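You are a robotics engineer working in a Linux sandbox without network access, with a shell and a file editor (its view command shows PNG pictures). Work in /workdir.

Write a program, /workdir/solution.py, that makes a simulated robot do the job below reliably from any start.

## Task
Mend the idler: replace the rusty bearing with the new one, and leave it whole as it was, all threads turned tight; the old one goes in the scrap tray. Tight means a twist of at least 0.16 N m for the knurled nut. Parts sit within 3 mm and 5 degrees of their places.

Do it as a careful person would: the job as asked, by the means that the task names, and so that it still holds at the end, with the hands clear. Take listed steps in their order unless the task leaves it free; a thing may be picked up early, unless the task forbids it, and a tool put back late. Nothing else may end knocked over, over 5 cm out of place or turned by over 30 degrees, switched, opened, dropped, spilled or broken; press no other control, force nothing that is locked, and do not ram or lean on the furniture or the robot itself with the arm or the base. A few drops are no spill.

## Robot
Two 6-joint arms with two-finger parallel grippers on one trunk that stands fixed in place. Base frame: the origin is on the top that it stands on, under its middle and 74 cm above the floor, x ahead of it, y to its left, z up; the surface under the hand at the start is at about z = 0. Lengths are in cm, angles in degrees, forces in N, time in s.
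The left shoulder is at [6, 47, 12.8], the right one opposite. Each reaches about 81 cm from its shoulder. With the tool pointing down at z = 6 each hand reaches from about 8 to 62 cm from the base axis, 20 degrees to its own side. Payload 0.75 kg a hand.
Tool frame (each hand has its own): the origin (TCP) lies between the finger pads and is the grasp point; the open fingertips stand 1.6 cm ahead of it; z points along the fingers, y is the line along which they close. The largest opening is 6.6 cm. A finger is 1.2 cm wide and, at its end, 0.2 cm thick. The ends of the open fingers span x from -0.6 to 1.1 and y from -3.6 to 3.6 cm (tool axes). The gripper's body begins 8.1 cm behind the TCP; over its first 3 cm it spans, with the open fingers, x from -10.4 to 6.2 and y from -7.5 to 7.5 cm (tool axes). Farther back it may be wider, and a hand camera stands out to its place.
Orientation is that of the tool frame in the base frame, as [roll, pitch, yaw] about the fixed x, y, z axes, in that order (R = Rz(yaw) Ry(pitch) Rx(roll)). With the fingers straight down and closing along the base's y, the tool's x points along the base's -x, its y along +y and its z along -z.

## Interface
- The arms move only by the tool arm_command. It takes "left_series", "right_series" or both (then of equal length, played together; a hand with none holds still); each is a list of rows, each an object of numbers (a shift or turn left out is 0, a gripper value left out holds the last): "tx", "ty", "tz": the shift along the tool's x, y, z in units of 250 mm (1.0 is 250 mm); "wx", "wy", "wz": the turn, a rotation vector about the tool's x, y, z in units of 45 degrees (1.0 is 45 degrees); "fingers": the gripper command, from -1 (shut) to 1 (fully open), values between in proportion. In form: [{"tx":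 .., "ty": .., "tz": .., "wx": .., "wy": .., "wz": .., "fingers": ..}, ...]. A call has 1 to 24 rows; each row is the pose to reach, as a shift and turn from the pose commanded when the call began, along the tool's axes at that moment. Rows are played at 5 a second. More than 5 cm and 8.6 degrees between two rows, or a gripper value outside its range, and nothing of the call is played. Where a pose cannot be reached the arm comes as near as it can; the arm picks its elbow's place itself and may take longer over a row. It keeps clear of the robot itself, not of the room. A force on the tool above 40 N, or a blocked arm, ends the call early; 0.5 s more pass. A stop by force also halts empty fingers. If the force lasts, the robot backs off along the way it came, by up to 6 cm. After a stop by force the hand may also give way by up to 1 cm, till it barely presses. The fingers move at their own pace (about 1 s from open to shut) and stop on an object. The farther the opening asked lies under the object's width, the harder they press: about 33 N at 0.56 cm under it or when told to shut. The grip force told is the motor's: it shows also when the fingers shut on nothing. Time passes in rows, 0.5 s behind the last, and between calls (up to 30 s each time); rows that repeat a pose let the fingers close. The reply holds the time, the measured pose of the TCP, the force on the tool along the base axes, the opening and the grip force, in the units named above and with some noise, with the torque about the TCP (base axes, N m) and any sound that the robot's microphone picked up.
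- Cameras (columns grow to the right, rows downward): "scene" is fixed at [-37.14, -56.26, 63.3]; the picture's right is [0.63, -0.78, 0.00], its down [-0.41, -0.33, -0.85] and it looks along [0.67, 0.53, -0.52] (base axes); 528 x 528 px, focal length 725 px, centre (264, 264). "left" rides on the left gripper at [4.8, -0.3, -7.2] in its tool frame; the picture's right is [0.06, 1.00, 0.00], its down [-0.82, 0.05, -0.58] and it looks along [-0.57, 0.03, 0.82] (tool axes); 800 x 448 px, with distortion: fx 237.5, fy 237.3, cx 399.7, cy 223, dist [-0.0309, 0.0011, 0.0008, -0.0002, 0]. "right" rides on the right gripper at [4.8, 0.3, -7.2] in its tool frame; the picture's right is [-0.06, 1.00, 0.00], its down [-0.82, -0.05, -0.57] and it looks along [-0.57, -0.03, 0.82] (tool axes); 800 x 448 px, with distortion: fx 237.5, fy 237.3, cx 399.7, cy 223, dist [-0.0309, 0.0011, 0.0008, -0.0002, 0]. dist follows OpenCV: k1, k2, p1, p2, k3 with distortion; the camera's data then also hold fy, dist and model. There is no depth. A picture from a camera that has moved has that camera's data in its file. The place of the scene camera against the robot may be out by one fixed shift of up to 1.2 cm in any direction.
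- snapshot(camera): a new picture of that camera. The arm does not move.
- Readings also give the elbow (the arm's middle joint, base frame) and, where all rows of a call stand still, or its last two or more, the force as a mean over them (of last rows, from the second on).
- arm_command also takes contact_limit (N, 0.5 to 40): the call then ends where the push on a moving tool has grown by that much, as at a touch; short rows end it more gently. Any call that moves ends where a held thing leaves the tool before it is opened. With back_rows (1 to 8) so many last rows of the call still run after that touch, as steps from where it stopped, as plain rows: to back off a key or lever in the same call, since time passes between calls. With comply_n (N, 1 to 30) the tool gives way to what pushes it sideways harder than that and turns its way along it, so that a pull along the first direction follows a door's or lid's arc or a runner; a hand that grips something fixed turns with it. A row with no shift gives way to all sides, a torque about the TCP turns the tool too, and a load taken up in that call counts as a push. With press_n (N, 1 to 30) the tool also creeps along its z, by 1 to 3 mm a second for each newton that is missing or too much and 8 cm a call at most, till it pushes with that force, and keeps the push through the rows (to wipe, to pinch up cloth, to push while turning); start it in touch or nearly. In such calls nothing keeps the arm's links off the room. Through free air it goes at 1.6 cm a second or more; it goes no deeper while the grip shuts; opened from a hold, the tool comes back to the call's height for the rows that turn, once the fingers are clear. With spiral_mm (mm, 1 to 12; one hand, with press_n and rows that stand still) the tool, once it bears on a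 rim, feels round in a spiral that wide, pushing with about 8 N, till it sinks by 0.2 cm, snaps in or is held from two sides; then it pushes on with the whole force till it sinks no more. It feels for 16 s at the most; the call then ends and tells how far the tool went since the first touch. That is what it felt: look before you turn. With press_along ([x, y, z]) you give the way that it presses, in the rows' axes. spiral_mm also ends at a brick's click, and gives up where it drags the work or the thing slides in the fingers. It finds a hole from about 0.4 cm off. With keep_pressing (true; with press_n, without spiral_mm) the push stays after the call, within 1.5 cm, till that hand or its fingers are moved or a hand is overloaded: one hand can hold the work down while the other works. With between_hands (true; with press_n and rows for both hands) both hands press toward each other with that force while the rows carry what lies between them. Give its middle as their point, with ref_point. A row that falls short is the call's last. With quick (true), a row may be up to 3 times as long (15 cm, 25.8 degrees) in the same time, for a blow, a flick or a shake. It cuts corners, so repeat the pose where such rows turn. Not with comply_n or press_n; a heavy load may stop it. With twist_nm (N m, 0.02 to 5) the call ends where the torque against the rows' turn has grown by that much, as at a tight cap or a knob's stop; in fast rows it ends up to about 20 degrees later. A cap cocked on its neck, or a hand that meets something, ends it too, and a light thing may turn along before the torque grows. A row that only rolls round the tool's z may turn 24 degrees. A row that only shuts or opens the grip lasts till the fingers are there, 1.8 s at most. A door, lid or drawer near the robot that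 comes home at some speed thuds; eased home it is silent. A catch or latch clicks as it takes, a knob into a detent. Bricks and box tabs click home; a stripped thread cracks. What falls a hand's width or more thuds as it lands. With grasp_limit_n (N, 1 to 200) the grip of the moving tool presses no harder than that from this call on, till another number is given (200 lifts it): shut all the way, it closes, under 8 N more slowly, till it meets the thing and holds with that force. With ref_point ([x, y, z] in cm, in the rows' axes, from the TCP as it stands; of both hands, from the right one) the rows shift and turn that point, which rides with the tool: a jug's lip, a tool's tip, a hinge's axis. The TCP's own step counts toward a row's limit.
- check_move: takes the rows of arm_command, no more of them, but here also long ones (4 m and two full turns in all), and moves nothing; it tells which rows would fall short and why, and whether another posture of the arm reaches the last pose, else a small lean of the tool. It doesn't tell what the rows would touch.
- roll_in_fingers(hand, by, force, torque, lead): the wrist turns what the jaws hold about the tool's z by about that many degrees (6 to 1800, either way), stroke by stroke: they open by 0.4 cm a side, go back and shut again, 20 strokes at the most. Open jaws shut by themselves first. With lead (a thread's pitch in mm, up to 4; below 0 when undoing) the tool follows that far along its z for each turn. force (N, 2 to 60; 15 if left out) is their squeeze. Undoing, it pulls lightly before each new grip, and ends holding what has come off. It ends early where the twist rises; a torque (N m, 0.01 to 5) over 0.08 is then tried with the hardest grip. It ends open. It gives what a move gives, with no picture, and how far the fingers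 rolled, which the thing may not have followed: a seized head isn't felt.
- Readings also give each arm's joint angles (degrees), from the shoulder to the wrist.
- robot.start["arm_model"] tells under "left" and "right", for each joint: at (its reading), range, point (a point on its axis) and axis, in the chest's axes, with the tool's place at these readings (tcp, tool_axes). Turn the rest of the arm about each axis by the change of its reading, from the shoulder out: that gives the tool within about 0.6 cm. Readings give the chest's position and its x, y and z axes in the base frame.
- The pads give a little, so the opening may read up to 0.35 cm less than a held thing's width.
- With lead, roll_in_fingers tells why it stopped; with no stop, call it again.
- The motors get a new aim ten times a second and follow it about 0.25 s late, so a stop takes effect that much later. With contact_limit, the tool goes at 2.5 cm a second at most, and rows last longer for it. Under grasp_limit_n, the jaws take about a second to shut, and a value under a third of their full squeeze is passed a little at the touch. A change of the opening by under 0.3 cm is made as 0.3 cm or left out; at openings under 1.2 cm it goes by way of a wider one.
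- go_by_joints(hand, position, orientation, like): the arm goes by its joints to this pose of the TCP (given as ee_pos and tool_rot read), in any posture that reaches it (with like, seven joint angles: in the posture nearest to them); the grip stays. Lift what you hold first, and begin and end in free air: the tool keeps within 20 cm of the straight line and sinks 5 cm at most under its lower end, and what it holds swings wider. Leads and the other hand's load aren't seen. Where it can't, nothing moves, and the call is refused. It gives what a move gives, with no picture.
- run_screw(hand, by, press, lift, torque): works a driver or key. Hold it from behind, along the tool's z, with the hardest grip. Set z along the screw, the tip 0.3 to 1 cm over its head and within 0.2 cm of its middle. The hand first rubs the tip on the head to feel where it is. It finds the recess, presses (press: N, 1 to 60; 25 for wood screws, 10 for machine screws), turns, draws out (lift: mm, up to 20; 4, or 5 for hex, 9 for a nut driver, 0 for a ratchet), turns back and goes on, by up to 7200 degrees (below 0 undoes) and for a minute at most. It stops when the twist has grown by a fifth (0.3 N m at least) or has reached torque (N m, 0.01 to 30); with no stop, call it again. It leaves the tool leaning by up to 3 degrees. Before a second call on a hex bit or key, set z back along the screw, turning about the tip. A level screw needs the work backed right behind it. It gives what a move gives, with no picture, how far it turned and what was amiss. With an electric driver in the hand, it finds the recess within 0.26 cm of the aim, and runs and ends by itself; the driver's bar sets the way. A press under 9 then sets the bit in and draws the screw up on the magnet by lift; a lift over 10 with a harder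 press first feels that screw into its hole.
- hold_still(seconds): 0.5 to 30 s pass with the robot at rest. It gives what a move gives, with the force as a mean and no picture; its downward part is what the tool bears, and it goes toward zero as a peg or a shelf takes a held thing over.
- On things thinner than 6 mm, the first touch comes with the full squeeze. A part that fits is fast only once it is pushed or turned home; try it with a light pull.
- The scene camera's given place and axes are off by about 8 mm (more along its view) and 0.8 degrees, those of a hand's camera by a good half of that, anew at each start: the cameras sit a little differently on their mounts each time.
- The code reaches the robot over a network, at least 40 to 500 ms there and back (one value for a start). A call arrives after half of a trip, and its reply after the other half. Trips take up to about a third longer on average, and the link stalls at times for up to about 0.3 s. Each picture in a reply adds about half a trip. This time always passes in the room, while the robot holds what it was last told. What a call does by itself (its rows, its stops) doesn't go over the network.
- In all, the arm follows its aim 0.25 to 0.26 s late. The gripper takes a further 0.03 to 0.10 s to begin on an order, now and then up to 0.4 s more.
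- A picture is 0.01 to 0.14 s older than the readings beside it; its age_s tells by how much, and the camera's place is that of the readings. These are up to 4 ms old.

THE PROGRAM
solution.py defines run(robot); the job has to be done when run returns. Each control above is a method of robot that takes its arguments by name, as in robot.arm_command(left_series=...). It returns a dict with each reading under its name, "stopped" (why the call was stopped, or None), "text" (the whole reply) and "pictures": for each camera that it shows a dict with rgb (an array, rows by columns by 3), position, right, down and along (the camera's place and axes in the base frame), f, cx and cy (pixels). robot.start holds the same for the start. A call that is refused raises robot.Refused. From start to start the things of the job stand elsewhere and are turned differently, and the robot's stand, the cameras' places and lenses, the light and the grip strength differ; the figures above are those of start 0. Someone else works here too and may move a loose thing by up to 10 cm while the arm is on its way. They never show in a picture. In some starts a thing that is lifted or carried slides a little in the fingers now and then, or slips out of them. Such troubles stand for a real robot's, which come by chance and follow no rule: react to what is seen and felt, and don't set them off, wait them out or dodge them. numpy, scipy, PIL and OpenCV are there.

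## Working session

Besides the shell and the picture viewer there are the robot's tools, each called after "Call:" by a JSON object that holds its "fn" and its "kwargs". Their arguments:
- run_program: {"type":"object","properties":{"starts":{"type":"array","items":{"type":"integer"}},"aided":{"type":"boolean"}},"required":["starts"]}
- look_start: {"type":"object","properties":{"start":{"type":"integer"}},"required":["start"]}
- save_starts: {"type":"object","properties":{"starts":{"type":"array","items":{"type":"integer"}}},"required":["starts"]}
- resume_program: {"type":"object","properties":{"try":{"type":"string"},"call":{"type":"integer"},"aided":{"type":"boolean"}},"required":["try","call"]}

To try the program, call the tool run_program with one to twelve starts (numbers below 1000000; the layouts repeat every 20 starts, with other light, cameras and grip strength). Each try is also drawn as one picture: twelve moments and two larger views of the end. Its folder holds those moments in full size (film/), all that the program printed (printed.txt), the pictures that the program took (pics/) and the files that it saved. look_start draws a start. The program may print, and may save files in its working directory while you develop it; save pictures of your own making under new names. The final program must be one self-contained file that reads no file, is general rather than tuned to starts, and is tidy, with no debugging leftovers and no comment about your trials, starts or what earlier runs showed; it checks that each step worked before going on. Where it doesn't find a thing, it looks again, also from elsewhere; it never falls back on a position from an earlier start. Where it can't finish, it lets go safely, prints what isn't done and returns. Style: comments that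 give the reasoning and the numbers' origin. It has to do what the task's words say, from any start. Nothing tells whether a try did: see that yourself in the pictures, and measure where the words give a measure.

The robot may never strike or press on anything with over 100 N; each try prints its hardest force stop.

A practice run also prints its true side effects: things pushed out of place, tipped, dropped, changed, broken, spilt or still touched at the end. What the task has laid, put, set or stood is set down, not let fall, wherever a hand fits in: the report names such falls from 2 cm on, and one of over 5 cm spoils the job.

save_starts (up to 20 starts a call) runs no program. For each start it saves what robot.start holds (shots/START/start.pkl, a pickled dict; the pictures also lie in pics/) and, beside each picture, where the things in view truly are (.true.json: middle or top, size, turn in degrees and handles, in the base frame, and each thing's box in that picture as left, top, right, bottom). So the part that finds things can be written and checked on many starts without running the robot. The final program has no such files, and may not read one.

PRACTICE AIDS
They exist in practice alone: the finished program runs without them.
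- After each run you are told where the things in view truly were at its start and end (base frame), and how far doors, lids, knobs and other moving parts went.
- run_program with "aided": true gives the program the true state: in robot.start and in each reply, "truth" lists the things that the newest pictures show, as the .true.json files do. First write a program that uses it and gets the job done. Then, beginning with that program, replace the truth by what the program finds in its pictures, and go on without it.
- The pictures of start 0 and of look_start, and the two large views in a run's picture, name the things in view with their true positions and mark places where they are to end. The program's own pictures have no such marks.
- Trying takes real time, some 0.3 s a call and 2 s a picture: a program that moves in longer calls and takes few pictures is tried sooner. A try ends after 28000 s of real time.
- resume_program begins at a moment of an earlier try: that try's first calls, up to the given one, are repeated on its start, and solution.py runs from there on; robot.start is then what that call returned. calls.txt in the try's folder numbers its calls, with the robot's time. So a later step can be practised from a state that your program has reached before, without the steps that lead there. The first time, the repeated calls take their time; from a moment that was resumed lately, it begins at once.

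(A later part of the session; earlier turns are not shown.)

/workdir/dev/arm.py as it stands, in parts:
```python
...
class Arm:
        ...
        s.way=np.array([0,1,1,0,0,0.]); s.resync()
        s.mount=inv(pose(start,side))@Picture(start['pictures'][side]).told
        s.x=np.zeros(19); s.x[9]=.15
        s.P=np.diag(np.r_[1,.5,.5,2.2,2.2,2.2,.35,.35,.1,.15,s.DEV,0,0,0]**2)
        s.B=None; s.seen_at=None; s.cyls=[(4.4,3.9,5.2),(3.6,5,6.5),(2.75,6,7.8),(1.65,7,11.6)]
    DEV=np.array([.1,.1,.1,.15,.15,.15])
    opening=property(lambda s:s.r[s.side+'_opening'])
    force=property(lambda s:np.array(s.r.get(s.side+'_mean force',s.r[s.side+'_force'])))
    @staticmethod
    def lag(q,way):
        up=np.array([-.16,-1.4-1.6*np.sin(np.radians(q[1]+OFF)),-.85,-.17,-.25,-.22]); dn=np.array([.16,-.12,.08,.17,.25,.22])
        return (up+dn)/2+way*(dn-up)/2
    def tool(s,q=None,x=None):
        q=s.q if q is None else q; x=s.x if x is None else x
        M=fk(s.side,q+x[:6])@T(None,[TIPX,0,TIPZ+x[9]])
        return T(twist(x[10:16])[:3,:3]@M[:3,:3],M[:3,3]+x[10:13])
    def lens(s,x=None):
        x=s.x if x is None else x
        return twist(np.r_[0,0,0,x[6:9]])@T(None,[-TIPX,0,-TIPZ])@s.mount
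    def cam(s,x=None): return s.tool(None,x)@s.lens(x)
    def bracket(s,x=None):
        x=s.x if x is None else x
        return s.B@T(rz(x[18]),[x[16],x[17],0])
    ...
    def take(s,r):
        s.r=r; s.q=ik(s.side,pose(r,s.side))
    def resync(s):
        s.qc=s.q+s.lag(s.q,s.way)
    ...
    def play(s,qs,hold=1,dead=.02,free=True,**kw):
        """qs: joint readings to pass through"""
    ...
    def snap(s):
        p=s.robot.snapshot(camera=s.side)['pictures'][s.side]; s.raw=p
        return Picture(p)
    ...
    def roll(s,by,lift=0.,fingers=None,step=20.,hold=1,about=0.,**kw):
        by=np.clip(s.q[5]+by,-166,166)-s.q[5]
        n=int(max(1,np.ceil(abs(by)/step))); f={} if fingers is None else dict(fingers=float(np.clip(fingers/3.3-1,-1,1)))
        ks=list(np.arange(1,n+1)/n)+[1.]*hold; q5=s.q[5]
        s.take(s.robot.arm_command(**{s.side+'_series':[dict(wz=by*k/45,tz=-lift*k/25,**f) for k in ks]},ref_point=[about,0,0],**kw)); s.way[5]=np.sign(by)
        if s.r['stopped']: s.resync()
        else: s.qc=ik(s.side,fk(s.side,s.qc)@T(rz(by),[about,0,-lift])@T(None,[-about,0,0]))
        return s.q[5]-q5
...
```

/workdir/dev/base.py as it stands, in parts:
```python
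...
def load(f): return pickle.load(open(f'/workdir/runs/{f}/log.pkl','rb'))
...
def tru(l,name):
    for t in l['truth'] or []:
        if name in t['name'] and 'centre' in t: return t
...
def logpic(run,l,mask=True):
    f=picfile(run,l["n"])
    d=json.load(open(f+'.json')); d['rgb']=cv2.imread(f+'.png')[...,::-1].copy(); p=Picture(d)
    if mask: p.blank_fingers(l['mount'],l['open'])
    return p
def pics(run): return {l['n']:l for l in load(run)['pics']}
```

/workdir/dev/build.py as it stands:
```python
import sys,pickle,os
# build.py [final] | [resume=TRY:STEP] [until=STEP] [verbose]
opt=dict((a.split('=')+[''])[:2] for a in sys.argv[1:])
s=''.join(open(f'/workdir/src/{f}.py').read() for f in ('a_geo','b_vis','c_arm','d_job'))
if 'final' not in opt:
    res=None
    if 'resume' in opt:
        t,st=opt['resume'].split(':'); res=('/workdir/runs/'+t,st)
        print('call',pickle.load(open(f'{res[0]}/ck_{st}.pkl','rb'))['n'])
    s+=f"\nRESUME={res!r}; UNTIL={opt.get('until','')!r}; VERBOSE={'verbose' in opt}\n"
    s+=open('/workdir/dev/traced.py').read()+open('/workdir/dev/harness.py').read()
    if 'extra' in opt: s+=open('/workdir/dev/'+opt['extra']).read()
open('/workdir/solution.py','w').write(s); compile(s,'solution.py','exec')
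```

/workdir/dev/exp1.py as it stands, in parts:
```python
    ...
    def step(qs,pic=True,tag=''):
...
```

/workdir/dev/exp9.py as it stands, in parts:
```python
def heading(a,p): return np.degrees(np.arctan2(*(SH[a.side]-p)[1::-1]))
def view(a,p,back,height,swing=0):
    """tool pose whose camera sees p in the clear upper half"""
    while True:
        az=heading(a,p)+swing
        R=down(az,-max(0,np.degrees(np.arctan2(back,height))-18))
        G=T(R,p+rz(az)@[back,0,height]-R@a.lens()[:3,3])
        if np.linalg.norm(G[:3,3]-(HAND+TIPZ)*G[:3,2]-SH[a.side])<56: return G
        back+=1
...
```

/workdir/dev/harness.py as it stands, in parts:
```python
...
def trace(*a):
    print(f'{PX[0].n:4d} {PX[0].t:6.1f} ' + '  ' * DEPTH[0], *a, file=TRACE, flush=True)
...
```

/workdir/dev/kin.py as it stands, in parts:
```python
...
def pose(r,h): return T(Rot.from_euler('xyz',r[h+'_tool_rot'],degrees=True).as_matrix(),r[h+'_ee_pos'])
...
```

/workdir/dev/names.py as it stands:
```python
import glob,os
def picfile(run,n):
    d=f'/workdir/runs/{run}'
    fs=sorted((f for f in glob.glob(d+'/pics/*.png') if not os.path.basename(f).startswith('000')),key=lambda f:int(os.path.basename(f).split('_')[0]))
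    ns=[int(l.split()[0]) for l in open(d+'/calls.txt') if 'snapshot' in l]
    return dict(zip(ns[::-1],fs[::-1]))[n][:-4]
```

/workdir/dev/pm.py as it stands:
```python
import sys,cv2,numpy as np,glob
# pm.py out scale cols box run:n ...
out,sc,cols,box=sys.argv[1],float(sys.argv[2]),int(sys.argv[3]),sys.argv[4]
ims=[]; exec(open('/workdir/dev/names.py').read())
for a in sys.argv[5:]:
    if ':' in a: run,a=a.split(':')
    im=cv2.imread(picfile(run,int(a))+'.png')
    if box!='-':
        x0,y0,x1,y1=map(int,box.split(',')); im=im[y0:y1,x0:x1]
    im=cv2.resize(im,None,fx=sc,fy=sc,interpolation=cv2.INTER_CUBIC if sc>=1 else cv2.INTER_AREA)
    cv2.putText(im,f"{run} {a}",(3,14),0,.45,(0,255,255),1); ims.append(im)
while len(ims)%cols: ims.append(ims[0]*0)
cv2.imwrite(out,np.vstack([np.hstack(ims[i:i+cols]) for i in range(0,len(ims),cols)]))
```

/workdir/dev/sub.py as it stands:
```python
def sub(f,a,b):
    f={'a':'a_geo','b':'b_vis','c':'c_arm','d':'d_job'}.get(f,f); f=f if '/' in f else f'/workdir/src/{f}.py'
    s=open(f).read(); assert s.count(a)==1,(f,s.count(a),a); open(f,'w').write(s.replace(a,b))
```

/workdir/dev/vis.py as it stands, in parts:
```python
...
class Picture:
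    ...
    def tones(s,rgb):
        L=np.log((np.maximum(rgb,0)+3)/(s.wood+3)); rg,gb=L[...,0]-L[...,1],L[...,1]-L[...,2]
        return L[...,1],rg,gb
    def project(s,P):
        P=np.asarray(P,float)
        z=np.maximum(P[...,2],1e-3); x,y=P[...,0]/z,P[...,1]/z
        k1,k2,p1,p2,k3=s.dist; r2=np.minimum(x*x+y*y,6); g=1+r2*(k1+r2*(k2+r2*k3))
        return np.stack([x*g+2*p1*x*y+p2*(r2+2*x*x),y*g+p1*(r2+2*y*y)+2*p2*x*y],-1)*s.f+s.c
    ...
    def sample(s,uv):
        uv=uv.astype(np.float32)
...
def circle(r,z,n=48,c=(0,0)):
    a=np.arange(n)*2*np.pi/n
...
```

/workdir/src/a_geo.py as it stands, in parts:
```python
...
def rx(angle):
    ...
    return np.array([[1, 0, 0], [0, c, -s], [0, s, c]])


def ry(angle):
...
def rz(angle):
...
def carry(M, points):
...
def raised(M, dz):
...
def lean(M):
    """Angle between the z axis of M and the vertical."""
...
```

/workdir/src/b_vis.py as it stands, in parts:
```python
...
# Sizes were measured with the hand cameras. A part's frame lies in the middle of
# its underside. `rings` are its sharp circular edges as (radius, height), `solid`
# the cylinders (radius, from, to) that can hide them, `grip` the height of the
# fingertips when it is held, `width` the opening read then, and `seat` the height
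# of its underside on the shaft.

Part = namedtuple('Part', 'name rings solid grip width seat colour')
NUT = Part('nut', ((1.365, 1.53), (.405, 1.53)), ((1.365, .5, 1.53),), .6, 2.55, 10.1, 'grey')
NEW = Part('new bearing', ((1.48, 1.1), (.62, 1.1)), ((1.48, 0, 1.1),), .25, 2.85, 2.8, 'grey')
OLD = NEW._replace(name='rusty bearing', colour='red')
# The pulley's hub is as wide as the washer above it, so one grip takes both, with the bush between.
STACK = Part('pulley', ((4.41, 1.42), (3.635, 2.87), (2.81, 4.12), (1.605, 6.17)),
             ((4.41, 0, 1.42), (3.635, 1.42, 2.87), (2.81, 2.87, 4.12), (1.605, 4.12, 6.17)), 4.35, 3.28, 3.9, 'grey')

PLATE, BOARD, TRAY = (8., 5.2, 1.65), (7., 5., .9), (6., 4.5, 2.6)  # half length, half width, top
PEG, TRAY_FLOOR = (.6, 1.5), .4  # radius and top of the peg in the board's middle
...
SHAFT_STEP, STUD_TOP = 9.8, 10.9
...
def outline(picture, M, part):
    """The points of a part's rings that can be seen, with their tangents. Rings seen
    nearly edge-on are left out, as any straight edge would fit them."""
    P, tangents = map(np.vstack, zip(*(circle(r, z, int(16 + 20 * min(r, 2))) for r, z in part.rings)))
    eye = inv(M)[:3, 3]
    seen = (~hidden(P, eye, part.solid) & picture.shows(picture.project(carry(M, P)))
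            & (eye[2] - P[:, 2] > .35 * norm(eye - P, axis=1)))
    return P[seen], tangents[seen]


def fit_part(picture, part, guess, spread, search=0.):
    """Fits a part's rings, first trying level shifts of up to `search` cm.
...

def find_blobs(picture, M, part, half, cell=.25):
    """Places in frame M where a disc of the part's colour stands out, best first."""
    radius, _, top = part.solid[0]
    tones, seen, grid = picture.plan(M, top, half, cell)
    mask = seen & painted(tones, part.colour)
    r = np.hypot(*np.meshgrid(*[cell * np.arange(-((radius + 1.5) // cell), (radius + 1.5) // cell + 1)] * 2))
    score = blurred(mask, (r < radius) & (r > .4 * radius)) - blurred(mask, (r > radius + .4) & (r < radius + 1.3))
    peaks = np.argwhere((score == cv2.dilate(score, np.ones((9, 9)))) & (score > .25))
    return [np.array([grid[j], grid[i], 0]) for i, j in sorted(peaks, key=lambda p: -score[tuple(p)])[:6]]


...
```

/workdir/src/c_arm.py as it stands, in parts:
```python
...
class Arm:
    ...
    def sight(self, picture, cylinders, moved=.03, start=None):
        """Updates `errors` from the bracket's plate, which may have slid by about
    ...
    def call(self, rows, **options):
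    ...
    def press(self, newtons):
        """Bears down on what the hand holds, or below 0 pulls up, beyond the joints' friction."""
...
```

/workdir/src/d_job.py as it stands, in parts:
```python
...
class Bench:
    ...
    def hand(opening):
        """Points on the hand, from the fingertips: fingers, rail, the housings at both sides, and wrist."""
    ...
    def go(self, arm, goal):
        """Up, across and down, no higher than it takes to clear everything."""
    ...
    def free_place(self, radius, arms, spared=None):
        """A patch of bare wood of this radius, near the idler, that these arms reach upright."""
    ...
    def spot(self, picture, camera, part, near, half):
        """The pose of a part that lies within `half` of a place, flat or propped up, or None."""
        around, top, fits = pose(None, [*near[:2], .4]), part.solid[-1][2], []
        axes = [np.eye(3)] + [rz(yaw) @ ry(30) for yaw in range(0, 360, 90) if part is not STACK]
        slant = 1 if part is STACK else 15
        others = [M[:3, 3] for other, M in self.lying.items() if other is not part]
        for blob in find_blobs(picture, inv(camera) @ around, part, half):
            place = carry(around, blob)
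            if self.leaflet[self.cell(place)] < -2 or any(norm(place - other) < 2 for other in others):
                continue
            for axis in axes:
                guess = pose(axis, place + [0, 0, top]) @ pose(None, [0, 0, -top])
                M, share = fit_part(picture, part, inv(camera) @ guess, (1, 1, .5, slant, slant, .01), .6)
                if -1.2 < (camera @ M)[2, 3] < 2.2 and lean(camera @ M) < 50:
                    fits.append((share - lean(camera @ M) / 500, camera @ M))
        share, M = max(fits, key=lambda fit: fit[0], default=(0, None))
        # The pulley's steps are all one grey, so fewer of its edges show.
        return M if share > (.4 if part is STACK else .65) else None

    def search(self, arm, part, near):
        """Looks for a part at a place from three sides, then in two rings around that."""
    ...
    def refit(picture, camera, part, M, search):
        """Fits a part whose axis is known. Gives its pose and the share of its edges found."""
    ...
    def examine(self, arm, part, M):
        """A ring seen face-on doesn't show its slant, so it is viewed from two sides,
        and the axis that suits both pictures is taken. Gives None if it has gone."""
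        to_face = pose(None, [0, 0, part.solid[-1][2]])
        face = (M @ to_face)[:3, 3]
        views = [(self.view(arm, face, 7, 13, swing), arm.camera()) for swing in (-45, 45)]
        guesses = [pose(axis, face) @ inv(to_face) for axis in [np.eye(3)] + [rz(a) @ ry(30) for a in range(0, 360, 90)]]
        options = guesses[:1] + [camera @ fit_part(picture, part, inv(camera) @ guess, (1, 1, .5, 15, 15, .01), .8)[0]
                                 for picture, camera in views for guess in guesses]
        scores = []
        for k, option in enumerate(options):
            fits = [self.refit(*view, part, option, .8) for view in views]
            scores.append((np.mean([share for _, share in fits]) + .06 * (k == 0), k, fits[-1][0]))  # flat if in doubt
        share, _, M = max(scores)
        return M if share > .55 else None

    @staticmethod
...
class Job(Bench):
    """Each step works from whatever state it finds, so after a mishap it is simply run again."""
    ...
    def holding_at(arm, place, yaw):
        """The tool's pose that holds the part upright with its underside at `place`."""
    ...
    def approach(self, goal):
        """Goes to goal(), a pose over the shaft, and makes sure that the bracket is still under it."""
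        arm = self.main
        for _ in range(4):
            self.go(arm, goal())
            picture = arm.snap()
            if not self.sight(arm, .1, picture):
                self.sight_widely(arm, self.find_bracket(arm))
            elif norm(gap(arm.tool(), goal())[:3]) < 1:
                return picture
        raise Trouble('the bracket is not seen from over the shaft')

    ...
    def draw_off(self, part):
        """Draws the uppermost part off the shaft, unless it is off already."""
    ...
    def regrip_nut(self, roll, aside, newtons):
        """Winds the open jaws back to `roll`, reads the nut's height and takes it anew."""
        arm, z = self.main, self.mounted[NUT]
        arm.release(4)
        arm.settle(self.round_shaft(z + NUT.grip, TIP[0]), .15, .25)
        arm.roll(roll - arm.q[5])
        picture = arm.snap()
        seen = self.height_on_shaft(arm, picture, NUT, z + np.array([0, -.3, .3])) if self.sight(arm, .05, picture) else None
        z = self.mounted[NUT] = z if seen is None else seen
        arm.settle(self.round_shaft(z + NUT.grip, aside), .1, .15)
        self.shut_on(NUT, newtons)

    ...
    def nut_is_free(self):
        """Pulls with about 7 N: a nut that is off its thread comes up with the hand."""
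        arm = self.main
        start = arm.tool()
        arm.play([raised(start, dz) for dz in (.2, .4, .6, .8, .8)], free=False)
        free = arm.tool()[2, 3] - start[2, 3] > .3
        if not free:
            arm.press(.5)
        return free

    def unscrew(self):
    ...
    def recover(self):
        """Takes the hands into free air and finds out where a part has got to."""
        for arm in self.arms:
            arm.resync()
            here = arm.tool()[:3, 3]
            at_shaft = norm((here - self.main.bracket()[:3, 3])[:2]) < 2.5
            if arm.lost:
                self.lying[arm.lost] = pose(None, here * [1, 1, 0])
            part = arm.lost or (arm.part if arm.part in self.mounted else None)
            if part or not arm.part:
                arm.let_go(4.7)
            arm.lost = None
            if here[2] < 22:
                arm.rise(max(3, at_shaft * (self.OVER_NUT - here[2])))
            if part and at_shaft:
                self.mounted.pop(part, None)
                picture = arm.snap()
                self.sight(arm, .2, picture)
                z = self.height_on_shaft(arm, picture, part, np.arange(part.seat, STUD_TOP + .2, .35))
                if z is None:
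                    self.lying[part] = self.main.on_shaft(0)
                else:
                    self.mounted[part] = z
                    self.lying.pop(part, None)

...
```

```bash
cd /workdir && python3 - <<'E'
exec(open('/workdir/dev/sub.py').read())
sub('d','''        """Pulls with about 7 N: a nut that is off its thread comes up with the hand."""
        arm = self.main
        start = arm.tool()
        arm.play([raised(start, dz) for dz in (.2, .4, .6, .8, .8)], free=False)
        free = arm.tool()[2, 3] - start[2, 3] > .3
        if not free:
            arm.press(.5)
        return free
''','''        """Pulls with 6 N: a nut that is off its thread keeps coming up with the hand."""
        arm = self.main
        start = arm.tool()[2, 3]
        for _ in range(4):
            arm.press(-6)
            if arm.tool()[2, 3] > start + .5:
                return True
        arm.press(.5)
        return False
''')
sub('d','''        arm.roll(roll - arm.q[5])
        picture = arm.snap()
        seen = self.height_on_shaft(arm, picture, NUT, z + np.array([0, -.3, .3])) if self.sight(arm, .05, picture) else None
        z = self.mounted[NUT] = z if seen is None else seen
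''','''        # The bracket may have slid along the only edge in view; a look from the side shows that.
        for angle, moved in (roll, .05), (roll - 90 * np.sign(roll), .4), (roll, .1):
            arm.roll(angle - arm.q[5])
            seen = self.height_on_shaft(NUT, z + np.array([0, -.3, .3]), moved)
            if seen is not None and angle == roll:
                z = self.mounted[NUT] = seen
                break
''')
sub('d','''    @staticmethod
    def height_on_shaft(arm, picture, part, guesses):
        """The height of a part's underside on the shaft, or None if it isn't seen there."""
        picture.blind[:] = 0
''','''    def height_on_shaft(self, part, guesses, moved):
        """The height of a part's underside on the shaft, or None if it isn't seen there."""
        arm, picture = self.main, self.main.snap()
        self.sight(arm, moved, picture)
        picture.blind[:] = 0
''')
sub('d','''        picture = arm.snap()
        self.sight(arm, .1, picture)
        seen = self.height_on_shaft(arm, picture, part, felt + np.array([0, -.3, .3]))
''','''        seen = self.height_on_shaft(part, felt + np.array([0, -.3, .3]), .1)
''')
sub('d','''        picture = arm.snap()
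        self.sight(arm, .05, picture)
        z = self.height_on_shaft(arm, picture, NUT, [NUT.seat])
''','''        z = self.height_on_shaft(NUT, [NUT.seat], .1)
''')
sub('d','''                picture = arm.snap()
                self.sight(arm, .2, picture)
                z = self.height_on_shaft(arm, picture, part, np.arange(part.seat, STUD_TOP + .2, .35))
''','''                z = self.height_on_shaft(part, np.arange(part.seat, STUD_TOP + .2, .35), .2)
''')
sub('d','''            at_shaft = norm((here - self.main.bracket()[:3, 3])[:2]) < 2.5
''','''            at_shaft = arm is self.main and norm((here - arm.bracket()[:3, 3])[:2]) < 2.5
''')
E
cat dev/traced.py
cat > dev/exp10.py <<'E'

def _drops(self):
    arm = self.main
    self.draw_off(STACK)
    P = self.free_place(7.4, [arm], self.free_place(5, self.arms))[:3, 3]
    for k in range(4):
        if k: self.take(arm, STACK)
        goal = self.holding_at(arm, P + [0, 0, 12.2], arm.heading(P))
        self.go(arm, goal)
        arm.part = None
        dx = (0, .06, .06, .03)[k]
        arm.call([dict(fingers=1., ty=dx * i * (-1) ** k) for i in range(4)]); arm.load = 0; arm.resync()
        self.lying[STACK] = pose(None, P)
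        self.view(arm, P, 6, 26)
        for n in ('step pulley', 'flanged bush', 'end washer'):
            t = PX[0].truth.get(n)
            if t: print(n, t['centre'], t['tilt'], t['n'], end='; ')
        print()
Job.take_pulley_off = _drops
Job.persist = lambda self, step, errors: step()
E
python3 dev/build.py resume=021_start8:nutoff until=stackoff verbose extra=exp10.py
```

```text
HEADS='calibrate search examine pick lay grip_on_shaft regrip_nut slide hover recover approach tighten'
LINES='go spot_slab spot measure_held free_place height_on_shaft nut_is_free best_yaw spin_nut refit'
call 32
```

Call:
{"fn": "resume_program", "kwargs": {"try": "021_start8", "call": 32, "aided": true}}

```text
start 8: the program ran to its end; ended at 354 s after 184 calls; force stops 0; side effects: id pulley was dropped, not set down; picture: runs/022_start8/film.png
truly, at the start (base frame, cm): idler bracket middle [23.5, 17.2, 5.5], turned -132.0 degrees; new bearing middle [32.3, 39.9, 1.5], turned 58.0 degrees; step pulley middle [23.5, 17.2, 6.4], turned -132.0 degrees; flanged bush middle [23.5, 17.2, 8.4], turned -132.0 degrees; end washer middle [23.5, 17.2, 9.9], turned -132.0 degrees; knurled nut middle [23.5, 17.2, 10.9], turned -132.0 degrees; scrap top [28.0, -22.1, 0.4], turned -114.0 degrees; spares board middle [31.3, 35.6, 0.8], turned -99.0 degrees; pulley leaflet middle [49.6, 12.8, 13.3], turned -92.0 degrees; scrap tray middle [28.0, -22.1, 1.3], turned -114.0 degrees
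truly, at the end (base frame, cm): idler bracket middle [23.5, 17.2, 5.5], turned -132.0 degrees; new bearing middle [32.3, 39.9, 1.5], turned 58.0 degrees; step pulley middle [30.3, 1.3, 2.5], turned -61.0 degrees; flanged bush middle [30.3, 1.2, 4.5], turned -61.0 degrees; end washer middle [15.8, -3.9, 0.2], turned -76.0 degrees; knurled nut middle [6.4, 17.5, 0.8], turned -152.0 degrees; rusty bearing middle [23.5, 17.2, 3.4], turned -132.0 degrees; scrap top [28.0, -22.1, 0.4], turned -114.0 degrees; pulley leaflet middle [49.6, 12.8, 13.3], turned -92.0 degrees; scrap tray middle [28.0, -22.1, 1.3], turned -114.0 degrees; spares board middle [31.3, 35.6, 0.8], turned -99.0 degrees
nutoff@32 stackoff@110 step pulley [29.1, 2.1, 2.5] 0 147; flanged bush [29.0, 2.2, 4.5] 0 147; end washer [15.8, -3.9, 0.2] 0 147; 
step pulley [30.3, 1.4, 2.5] 0 168; flanged bush [30.3, 1.5, 4.5] 0 168; end washer [15.8, -3.9, 0.2] 0 168; 
step pulley [29.2, 0.2, 2.5] 0 193; flanged bush [29.2, 0.2, 4.5] 1 193; end washer [15.8, -3.9, 0.2] 0 193; 
step pulley [30.3, 1.3, 2.5] 0 216; flanged bush [30.3, 1.2, 4.5] 0 216; end washer [15.8, -3.9, 0.2] 0 216; 
DONE 216 353.4 left wall 689 cpu 3
```

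```bash
cd /workdir && grep -B5 -E "nut_is_free" runs/022_start8/trace.txt | sed -E 's/ +/ /g; s/lean.*part/part/' | grep -v '^--' | cut -c1-130; python3 -c "
exec(open('/workdir/dev/base.py').read())
print([(p['n'],p['fn']) for p in load('022_start8')['pics'] if 140<p['n']<170])
"; python3 dev/pm.py tmp/a.png 1 2 - 022_start8:147 150 152 168 
```

```text
 81 172.1 . tip [ 0.08 -0.42 11.32] part [-0.01 -0.11 10.74]/0.7 F [ -3. 5. -17.2]
 82 173.1 . tip [ 0.08 -0.42 11.32] part [-0.01 -0.11 10.74]/0.7 F [ -3.4 4.3 -17.6]
 83 174.1 . tip [ 0.08 -0.42 11.32] part [-0.01 -0.11 10.74]/0.7 F [ -2.6 4.7 -18.4]
 84 175.1 . tip [ 0.07 -0.42 11.32] part [-0.02 -0.11 10.74]/0.7 F [ -3.14 4.62 -17.43]
 85 176.1 . tip [ 0.08 -0.42 11.31] part [-0.01 -0.11 10.73]/0.7 F [ 1.5 -1.6 8.1]
 85 176.1 nut_is_free() = False tip [ 0.08 -0.42 11.31] part [-0.01 -0.11 10.73]/0.7 
 91 189.4 roll(-332, 20) = -331.67 tip [ 0.11 -0.36 11.42] part [ 0.03 -0.05 10.8 ]/0.4 
 91 189.4 spin_nut(-1) = True tip [ 0.11 -0.36 11.42] part [ 0.03 -0.05 10.8 ]/0.4 
 92 190.5 . tip [ 0.09 -0.36 11.58] part [ 0. -0.05 10.96]/0.3 F [-2.5 3.4 -9.3]
 93 191.5 . tip [ 0.16 -0.48 11.81] part [ 0.07 -0.17 11.18]/0.4 F [-0.1 0.3 -8.2]
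 94 192.5 . tip [ 0.28 -0.64 12.1 ] part [ 0.2 -0.34 11.48]/0.6 F [-0.6 1.6 -8.7]
 94 192.5 nut_is_free() = True tip [ 0.28 -0.64 12.1 ] part [ 0.2 -0.34 11.48]/0.6 
[(141, 'slide/g'), (143, 'slide/g'), (147, 'view/_drops'), (150, 'view/search'), (152, 'pick/g'), (154, 'pick/g'), (161, 'pick/g'), (164, 'measure_held/g'), (168, 'view/_drops')]
```

View /workdir/tmp/a.png

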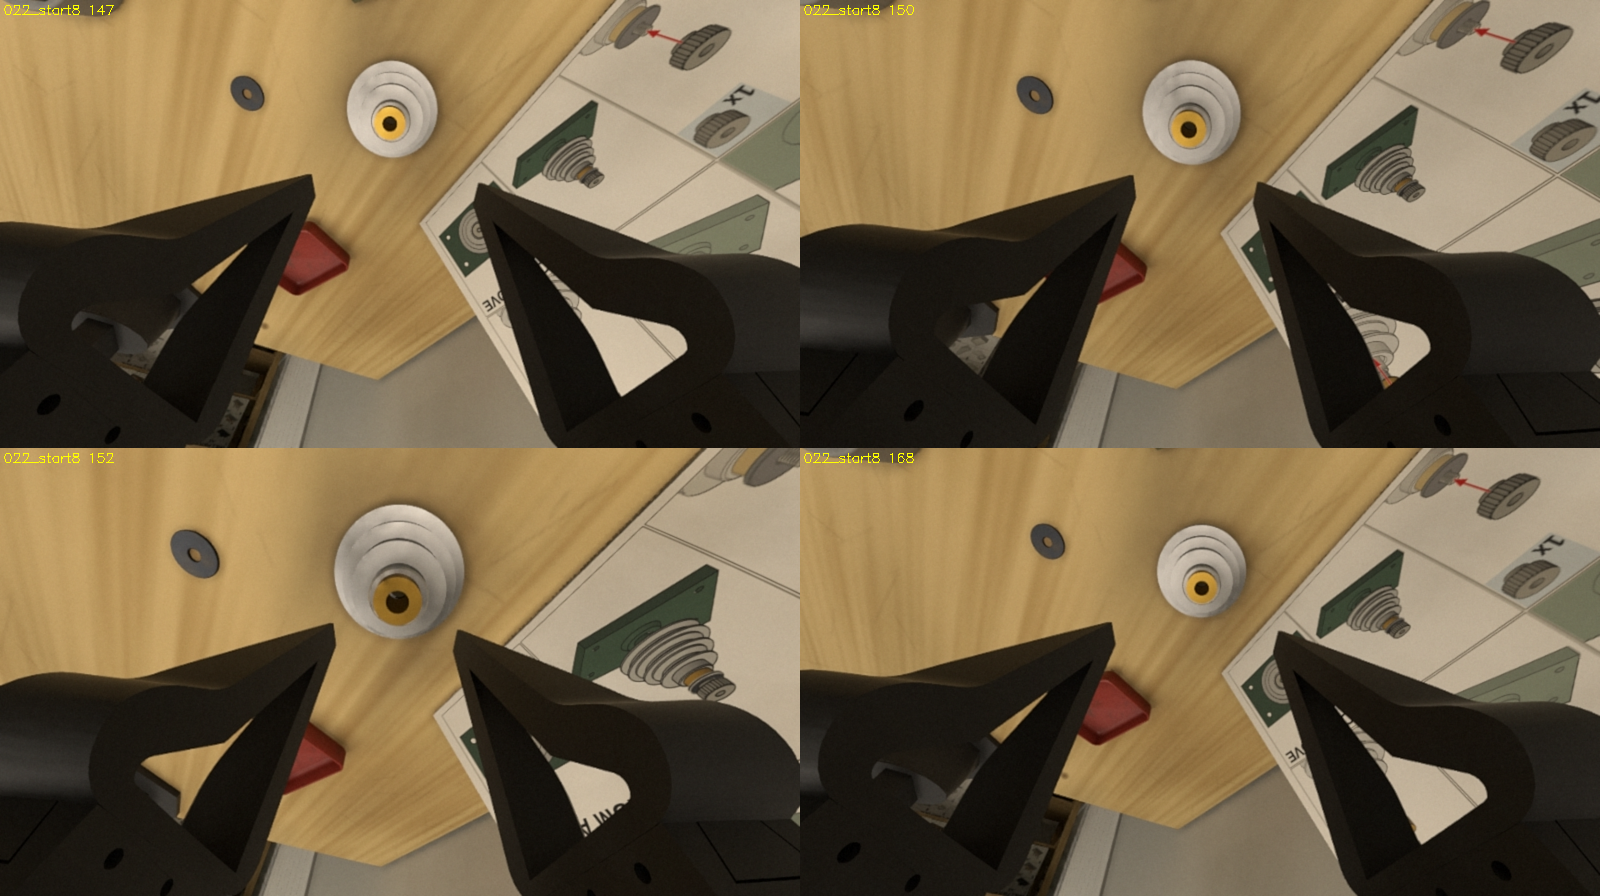

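```bash
cd /workdir && cat > dev/t24.py <<'E'
import re,sys,glob,numpy as np
for d in sorted(sum((glob.glob(f'/workdir/runs/{p}*') for p in sys.argv[1:]),[])):
    last=None; out=[]
    for l in open(d+'/trace.txt'):
        m=re.search(r' grip\((.*?),',l)
        if m: last=None; part=m.group(1)
        m=re.search(r'measure_held.*= (\w+).* held \[(.*?)\]/([\d.]+)',l)
        if m:
            v=np.array(m.group(2).split()+[m.group(3)],float)
            if m.group(1)=='False': out.append(f'{l.split()[0]} {part} unseen')
            elif last is not None and (np.abs(v-last)>[.12,.12,.15,3]).any(): out.append(f'{l.split()[0]} {part} {np.round(v-last,2)}')
            last=v
    print(d.split('/')[-1],out)
E
python3 dev/t24.py 017 019 021
```

```text
017_start1 []
017_start2 []
019_start0 ['282 rusty bearing [-0.06 -0.02  0.21  2.9 ]', '403 new bearing [-0.09 -0.02 -0.09  3.8 ]', '444 pulley [ 0.25  0.   -0.03  2.4 ]', '450 pulley [ 0.18  0.01 -0.02  2.  ]']
019_start1 ['306 new bearing unseen', '308 new bearing [-0.04  0.02 -0.04  3.5 ]', '310 new bearing [-0.05 -0.01  0.01  3.5 ]', '312 new bearing [ 0.08  0.01 -0.17 -1.  ]', '314 new bearing [ 0.11 -0.01 -0.27  0.7 ]', '316 new bearing [ 0.09  0.   -0.22 -2.6 ]']
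019_start5 ['202 rusty bearing [-0.07  0.    0.09  3.5 ]', '204 rusty bearing [-0.01  0.   -0.01  3.7 ]', '206 rusty bearing [ 0.    0.   -0.01  3.2 ]', '210 rusty bearing [-0.63 -0.03  0.12  3.9 ]', '245 rusty bearing [-0.01  0.    0.24 -1.6 ]', '298 rusty bearing [-0.12 -0.01  0.16  0.  ]', '372 new bearing [ 0.04  0.01 -0.34 -0.2 ]', '378 new bearing [-0.04  0.01 -0.28  1.1 ]', '382 new bearing [-0.1   0.    0.01  4.  ]', '384 new bearing [-0.01  0.01 -0.24  6.5 ]']
019_start7 ['191 rusty bearing [-0.07  0.    0.25 -0.5 ]', '208 rusty bearing [0.09 0.02 0.1  4.1 ]', '279 new bearing [-0.21  0.    0.16  6.7 ]', '348 new bearing [ 0.14 -0.01 -0.19 -0.7 ]', '350 new bearing [ 0.    0.01 -0.32  1.6 ]', '430 nut [-0.06 -0.01  0.25  0.4 ]']
021_start10 ['248 new bearing [-0.14  0.03  0.29  0.  ]', '401 nut [-0.02  0.    0.31  2.2 ]']
021_start11 ['325 new bearing [-0.11  0.01  0.03  3.6 ]']
021_start3 ['285 new bearing [ 0.02  0.    0.03 -3.6 ]']
021_start4 []
021_start6 ['292 rusty bearing [ 0.11  0.   -0.16  1.8 ]']
021_start7 ['296 new bearing [-0.18  0.    0.15  5.6 ]']
021_start8 ['249 new bearing [-0.17  0.    0.22  0.  ]']
021_start9 []
```

```bash
cd /workdir && cat > dev/t25.py <<'E'
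exec(open('/workdir/dev/base.py').read())
import itertools
S=pickle.load(open('/workdir/shots/0/start.pkl','rb'))
print([ (j.get('name'),j['range']) for j in S['arm_model']['left']['joints']] if 'joints' in S['arm_model']['left'] else S['arm_model']['left'])
run='021_start11'; L=pics(run)
V=[(logpic(run,L[n]),L[n]['cam']) for n in (123,126,128,130,132)]
def sc(rings,solid):
    P=NUT._replace(rings=rings,solid=solid)
    return np.mean([fit_part(p,P,inv(c)@pose(None,[35.78,25.5,-.05]),(1,1,.4,.3,.3,.01),.4)[1] for p,c in V])
r=[(sc(((1.365,1.03),(a,h)),((1.365,0,1.03),(a,1.03,h))),a,h) for a in np.arange(.68,.86,.02) for h in np.arange(1.4,1.75,.04)]
r.sort(reverse=True); print(np.array(r[:4])); _,a,h=r[0]
r=[(sc(((1.365,1.03),(a,h),(b,h)),((1.365,0,1.03),(a,1.03,h))),b) for b in np.arange(.38,.52,.01)]
r.sort(reverse=True); print(np.array(r[:3]))
run='021_start4'; L=pics(run); l=L[162]; p=logpic(run,l); c=l['cam']
t=tru(l,'washer'); B=tru(L[132] if 132 in L else l,'bracket')
g=l['tool'][:3,3]*[1,1,0]+[0,0,5.8]
r=[(fit_part(p,NEW._replace(rings=((1.605,.4),(b,.4)),solid=((1.605,0,.4),)),inv(c)@pose(None,g),(1,1,.4,.3,.3,.01),.8)[1],b) for b in np.arange(.38,.56,.01)]
r.sort(reverse=True); print(np.array(r[:3]))
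E
python3 dev/t25.py
```

```text
{'at': [0.15, -3.86, 0.0, 89.15, -0.1, 95.34, 0.16], 'range': [[-175.0, 175.0], [-104.0, 70.0], [0.0, 0.0], [2.0, 178.0], [-175.0, 175.0], [-105.0, 126.0], [-175.0, 175.0]], 'point': [[6.0, 47.0, -4.8], [6.0, 47.0, 0.0], [6.0, 47.0, 0.0], [9.92, 46.99, 30.34], [29.86, 46.94, 31.98], [39.82, 46.91, 32.8], [39.71, 46.93, 22.32]], 'axis': [[0.0, 0.0, -1.0], [0.0026, 1.0, 0.0], [0.0, 0.0, 0.0], [0.0026, 1.0, 0.0], [-0.9966, 0.0026, -0.082], [0.0025, 1.0, 0.0018], [0.0111, -0.0018, 0.9999]], 'slides': [False, False, False, False, False, False, False], 'tcp': [39.61, 46.95, 12.82], 'tool_axes': [[-0.9999, -0.0012, 0.0103], [-0.0011, 1.0, 0.0018], [-0.0103, 0.0018, -0.9999]]}
[[0.72 0.8  1.52]
 [0.7  0.8  1.48]
 [0.7  0.8  1.56]
 [0.7  0.82 1.52]]
[[0.75 0.49]
 [0.74 0.48]
 [0.72 0.5 ]]
[[0.82 0.46]
 [0.81 0.45]
 [0.79 0.47]]
```

```bash
cd /workdir && sed -n 45,47p runs/021_start3/calls.txt | cut -c1-200; for d in runs/019_* runs/021_*; do echo -n "$d: "; grep -E "roll\(4, 2\)" $d/trace.txt | sed -E 's/.*= ([-0-9.]+) tip.*Mz ([-0-9.]+).*/\1:\2/' | tr '\n' ' '; grep -m1 "grip(nut, 200" $d/trace.txt | sed -E 's/.*(open [0-9.]+).*/\1/'; done
```

```text
45 97.0 s arm_command
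46 101.4 s arm_command
47 103.0 s arm_command
runs/019_start0: 2.79:0.28 open 2.56
runs/019_start1: 2.44:0.38 open 2.57
runs/019_start5: 2.37:0.38 open 2.52
runs/019_start7: 2.86:0.24 4.34:0.33 open 2.54
runs/021_start10: 2.70:0.34 open 2.50
runs/021_start11: 2.20:0.36 2.83:0.29 3.00:0.13 3.04:0.40 2.56:0.22 3.27:0.43 open 2.58
runs/021_start3: 2.48:0.32 open 2.57
runs/021_start4: 2.15:0.35 open 2.50
runs/021_start6: 3.10:0.25 3.62:0.28 open 2.58
runs/021_start7: 2.99:0.19 3.30:0.31 open 2.54
runs/021_start8: 2.33:0.30 open 2.49
runs/021_start9: 2.30:0.39 open 2.59
```

```bash
cd /workdir && awk '$1>=519' runs/021_start11/trace.txt | grep -E "TRUE knurled|roll\(4|twist_nm=0.10\) = [0-9]" | sed -E 's/ +/ /g; s/tip.*open/open/; s/part.*//' ; cp -r src tmp/src_022; python3 - <<'E'
exec(open('/workdir/dev/sub.py').read())
# ---- parts
sub('b','''# its underside. `rings` are its sharp circular edges as (radius, height), `solid`
# the cylinders (radius, from, to) that can hide them, `grip` the height of the
# fingertips when it is held, `width` the opening read then, and `seat` the height
# of its underside on the shaft.

Part = namedtuple('Part', 'name rings solid grip width seat colour')
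NUT = Part('nut', ((1.365, 1.53), (.405, 1.53)), ((1.365, .5, 1.53),), .6, 2.55, 10.1, 'grey')
''','''# its underside. `rings` are its sharp circular edges as (radius, height), `solid`
# the cylinders (radius, from, to) that can hide them, `grip` the height of the
# fingertips when it is held, `width` the opening read then, and `seat` the height
# of its underside on the shaft. Only the nut shows other rings from `below`.

Part = namedtuple('Part', 'name rings solid grip width seat colour below', defaults=[()])
NUT = Part('nut', ((1.365, 1.53), (.405, 1.53)), ((1.365, .5, 1.53), (.8, 0, 1.53)), .6, 2.55, 10.1, 'grey',
           ((1.365, .5), (.8, 0), (.49, 0)))
WASHER = Part('washer', ((1.605, .4), (.46, .4)), ((1.605, 0, .4),), 0, 3.05, 9.67, 'grey')
''')
sub('b','''4.35, 3.28, 3.9, 'grey')
''','''4.35, 3.28, 3.9, 'grey')
BARE_PULLEY = STACK._replace(rings=STACK.rings[:3])
''')
sub('b','''    P, tangents = map(np.vstack, zip(*(circle(r, z, int(16 + 20 * min(r, 2))) for r, z in part.rings)))
    eye = inv(M)[:3, 3]
''','''    eye = inv(M)[:3, 3]
    rings = part.below if part.below and eye[2] < 0 else part.rings
    P, tangents = map(np.vstack, zip(*(circle(r, z, int(16 + 20 * min(r, 2))) for r, z in rings)))
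''')
sub('b','(eye[2] - P[:, 2] > .35 *','(np.abs(eye[2] - P[:, 2]) > .35 *')
sub('b','''def find_blobs(''','''def postures(part, face):
    """How a part may lie with the middle of its upper face at this place: flat, propped up, or on its head."""
    axes = [np.eye(3)] + [rz(yaw) @ ry(30) for yaw in range(0, 360, 90) if part is not STACK]
    poses = [pose(axis, face) @ pose(None, [0, 0, -part.solid[-1][2]]) for axis in axes]
    return poses + [pose(rx(180), face)] * bool(part.below)


def upper_face(part, M):
    return carry(M, [0, 0, part.solid[-1][2] * (M[2, 2] > 0)])


def find_blobs(''')
sub('d','''        """The pose of a part that lies within `half` of a place, flat or propped up, or None."""
        around, top, fits = pose(None, [*near[:2], .4]), part.solid[-1][2], []
        axes = [np.eye(3)] + [rz(yaw) @ ry(30) for yaw in range(0, 360, 90) if part is not STACK]
        slant = 1 if part is STACK else 15
        others = [M[:3, 3] for other, M in self.lying.items() if other is not part]
''','''        """The pose of a part that lies within `half` of a place, or None."""
        around, top, fits = pose(None, [*near[:2], .4]), part.solid[-1][2], []
        slant = 1 if part is STACK else 15
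        others = [M[:3, 3] for other, M in self.lying.items() if part not in (other, STACK)]
''')
sub('d','''            for axis in axes:
                guess = pose(axis, place + [0, 0, top]) @ pose(None, [0, 0, -top])
                M, share = fit_part(picture, part, inv(camera) @ guess, (1, 1, .5, slant, slant, .01), .6)
                if -1.2 < (camera @ M)[2, 3] < 2.2 and lean(camera @ M) < 50:
''','''            for guess in postures(part, place + [0, 0, top]):
                M, share = fit_part(picture, part, inv(camera) @ guess, (1, 1, .5, slant, slant, .01), .6)
                if -1.4 < upper_face(part, camera @ M)[2] - top < 2.2 and lean(camera @ M) < 50:
''')
sub('d','''        to_face = pose(None, [0, 0, part.solid[-1][2]])
        face = (M @ to_face)[:3, 3]
        views = [(self.view(arm, face, 7, 13, swing), arm.camera()) for swing in (-45, 45)]
        guesses = [pose(axis, face) @ inv(to_face) for axis in [np.eye(3)] + [rz(a) @ ry(30) for a in range(0, 360, 90)]]
        options = guesses[:1] + [camera @ fit_part(picture, part, inv(camera) @ guess, (1, 1, .5, 15, 15, .01), .8)[0]
                                 for picture, camera in views for guess in guesses]
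        scores = []
        for k, option in enumerate(options):
            fits = [self.refit(*view, part, option, .8) for view in views]
            scores.append((np.mean([share for _, share in fits]) + .06 * (k == 0), k, fits[-1][0]))  # flat if in doubt
        share, _, M = max(scores)
        return M if share > .55 else None
''','''        face = upper_face(part, M)
        views = [(self.view(arm, face, 7, 13, swing), arm.camera()) for swing in (-45, 45)]
        flat = [guess for guess in postures(part, face) if lean(guess) < 1]  # preferred when in doubt
        fitted = [camera @ fit_part(picture, part, inv(camera) @ guess, (1, 1, .5, 15, 15, .01), .8)[0]
                  for picture, camera in views for guess in postures(part, face)]
        scores = []
        for k, option in enumerate(flat + fitted):
            fits = [self.refit(*view, part, option, .8) for view in views]
            scores.append((np.mean([share for _, share in fits]) + .06 * (k < len(flat)), k, fits[-1][0]))
        share, _, M = max(scores)
        return M if share > .55 else None

    def washer_offset(self, picture, camera, M):
        """How far the washer is from its place on the pulley at M. None if the brass bush shows instead."""
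        M = raised(self.refit(picture, camera, BARE_PULLEY, M, .5)[0], WASHER.seat - STACK.seat)
        washer, _ = self.refit(picture, camera, WASHER, M, 1.5)
        pixels = picture.project(carry(inv(camera) @ washer, circle(1.2, .4, 20)[0]))
        _, _, yellow = picture.tones(picture.sample(pixels[None]))
        return (washer - M)[:3, 3] if np.median(yellow) < -.15 else None
''')
E
cat > dev/t26.py <<'E'
exec(open('/workdir/dev/base.py').read())
exec(open('/workdir/src/c_arm.py').read()); exec(open('/workdir/src/d_job.py').read())
job=Job.__new__(Job)
for run in sorted(os.path.basename(d) for d in glob.glob('/workdir/runs/02[12]*')):
    L=load(run)['pics']; out=[]
    for i,l in enumerate(L):
        t=tru(l,'step pulley')
        if not t or l['part']: continue
        b=next((tru(k,'bracket') for k in L[i::-1] if tru(k,'bracket')),None)
        if l['B'] is None or b is None: continue
        c=np.array(t['centre'])-[0,0,2.5]+np.r_[l['B'][:2,3]-b['centre'][:2],0]
        if norm(c[:2]-l['tool'][:2,3])>3.5: continue
        if (c[2]<1 and l['fn'] in('view/search','pick/g') and l['tool'][2,3]>8) or (l['fn'].startswith('seat') and c[2]>3):
            if l['fn']=='pick/g': c[:2]=l['tool'][:2,3]
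            p=logpic(run,l); M=job.refit(p,l['cam'],STACK,pose(None,c),1.)[0]
            o=job.washer_offset(p,l['cam'],M)
            out.append(f"{l['n']}{l['fn'][:4]} {o} {job.refit(p,l['cam'],BARE_PULLEY,M,.5)[1]:.2f}")
    print(run,*out,sep=' | ')
E
python3 dev/t26.py
```

```text
 524 883.2 roll(332, 14, twist_nm=0.10) = 69.32 open 2.54 Mz -0.31 
 528 887.5 TRUE knurled nut [23.7, 6.5, 10.9] 180 172.0
 533 894.1 roll(4, 2) = 2.20 open 2.50 Mz 0.36 
 537 898.5 TRUE knurled nut [23.7, 6.5, 10.9] 180 170.0
 561 930.3 roll(332, 14, twist_nm=0.10) = 4.60 open 2.54 Mz -0.33 
 568 939.6 roll(4, 2) = 2.83 open 2.50 Mz 0.29 
 572 944.1 TRUE knurled nut [23.7, 6.5, 10.9] 180 165.0
 593 972.3 roll(332, 14, twist_nm=0.10) = 8.38 open 2.54 Mz -0.11 
 601 982.5 roll(4, 2) = 3.00 open 2.50 Mz 0.13 
 602 983.9 roll(4, 2) = 3.04 open 2.48 Mz 0.40 
 625 1013.1 TRUE knurled nut [23.7, 6.5, 10.9] 180 166.0
 630 1019.5 roll(332, 14, twist_nm=0.10) = 8.22 open 2.53 Mz -0.07 
 637 1028.5 roll(4, 2) = 2.56 open 2.50 Mz 0.22 
 638 1029.9 roll(4, 2) = 3.27 open 2.48 Mz 0.43 
021_start10 | 327view [ 0.05 -0.06 -0.24] 0.56 | 329pick [ 0.02 -0.03 -0.11] 0.59 | 380seat [-0.06 -0.05 -0.03] 0.52
021_start11
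021_start3 | 325view [-0.02 -0.01 -0.12] 0.53 | 327pick [-0.   -0.05 -0.15] 0.58 | 392seat [ 0.02  0.02 -0.01] 0.52
021_start4 | 336view [-0.01 -0.07 -0.22] 0.60 | 338pick [-0.02 -0.04 -0.11] 0.57 | 412seat [0.   0.05 0.04] 0.53
021_start6 | 371view [ 0.01 -0.07 -0.22] 0.57 | 373pick [-0.02 -0.06 -0.13] 0.56 | 430seat [ 0.05  0.02 -0.15] 0.59
021_start7 | 378view [-0.   -0.03 -0.18] 0.48 | 380pick [ 0.01 -0.05 -0.17] 0.56 | 436seat [ 0.04 -0.09 -0.24] 0.55
021_start8 | 288view [ 0.01  0.03 -0.05] 0.59 | 290pick [ 0.01  0.01 -0.09] 0.54 | 345seat [-0.04  0.05 -0.01] 0.52
021_start9 | 332view [-0.02  0.   -0.08] 0.61 | 334pick [-0.    0.   -0.08] 0.60 | 380seat [-0.01  0.05  0.04] 0.59
022_start8 | 150view None 0.54 | 152pick None 0.57 | 171view None 0.62 | 173pick None 0.57 | 196view None 0.60 | 198pick None 0.57
```

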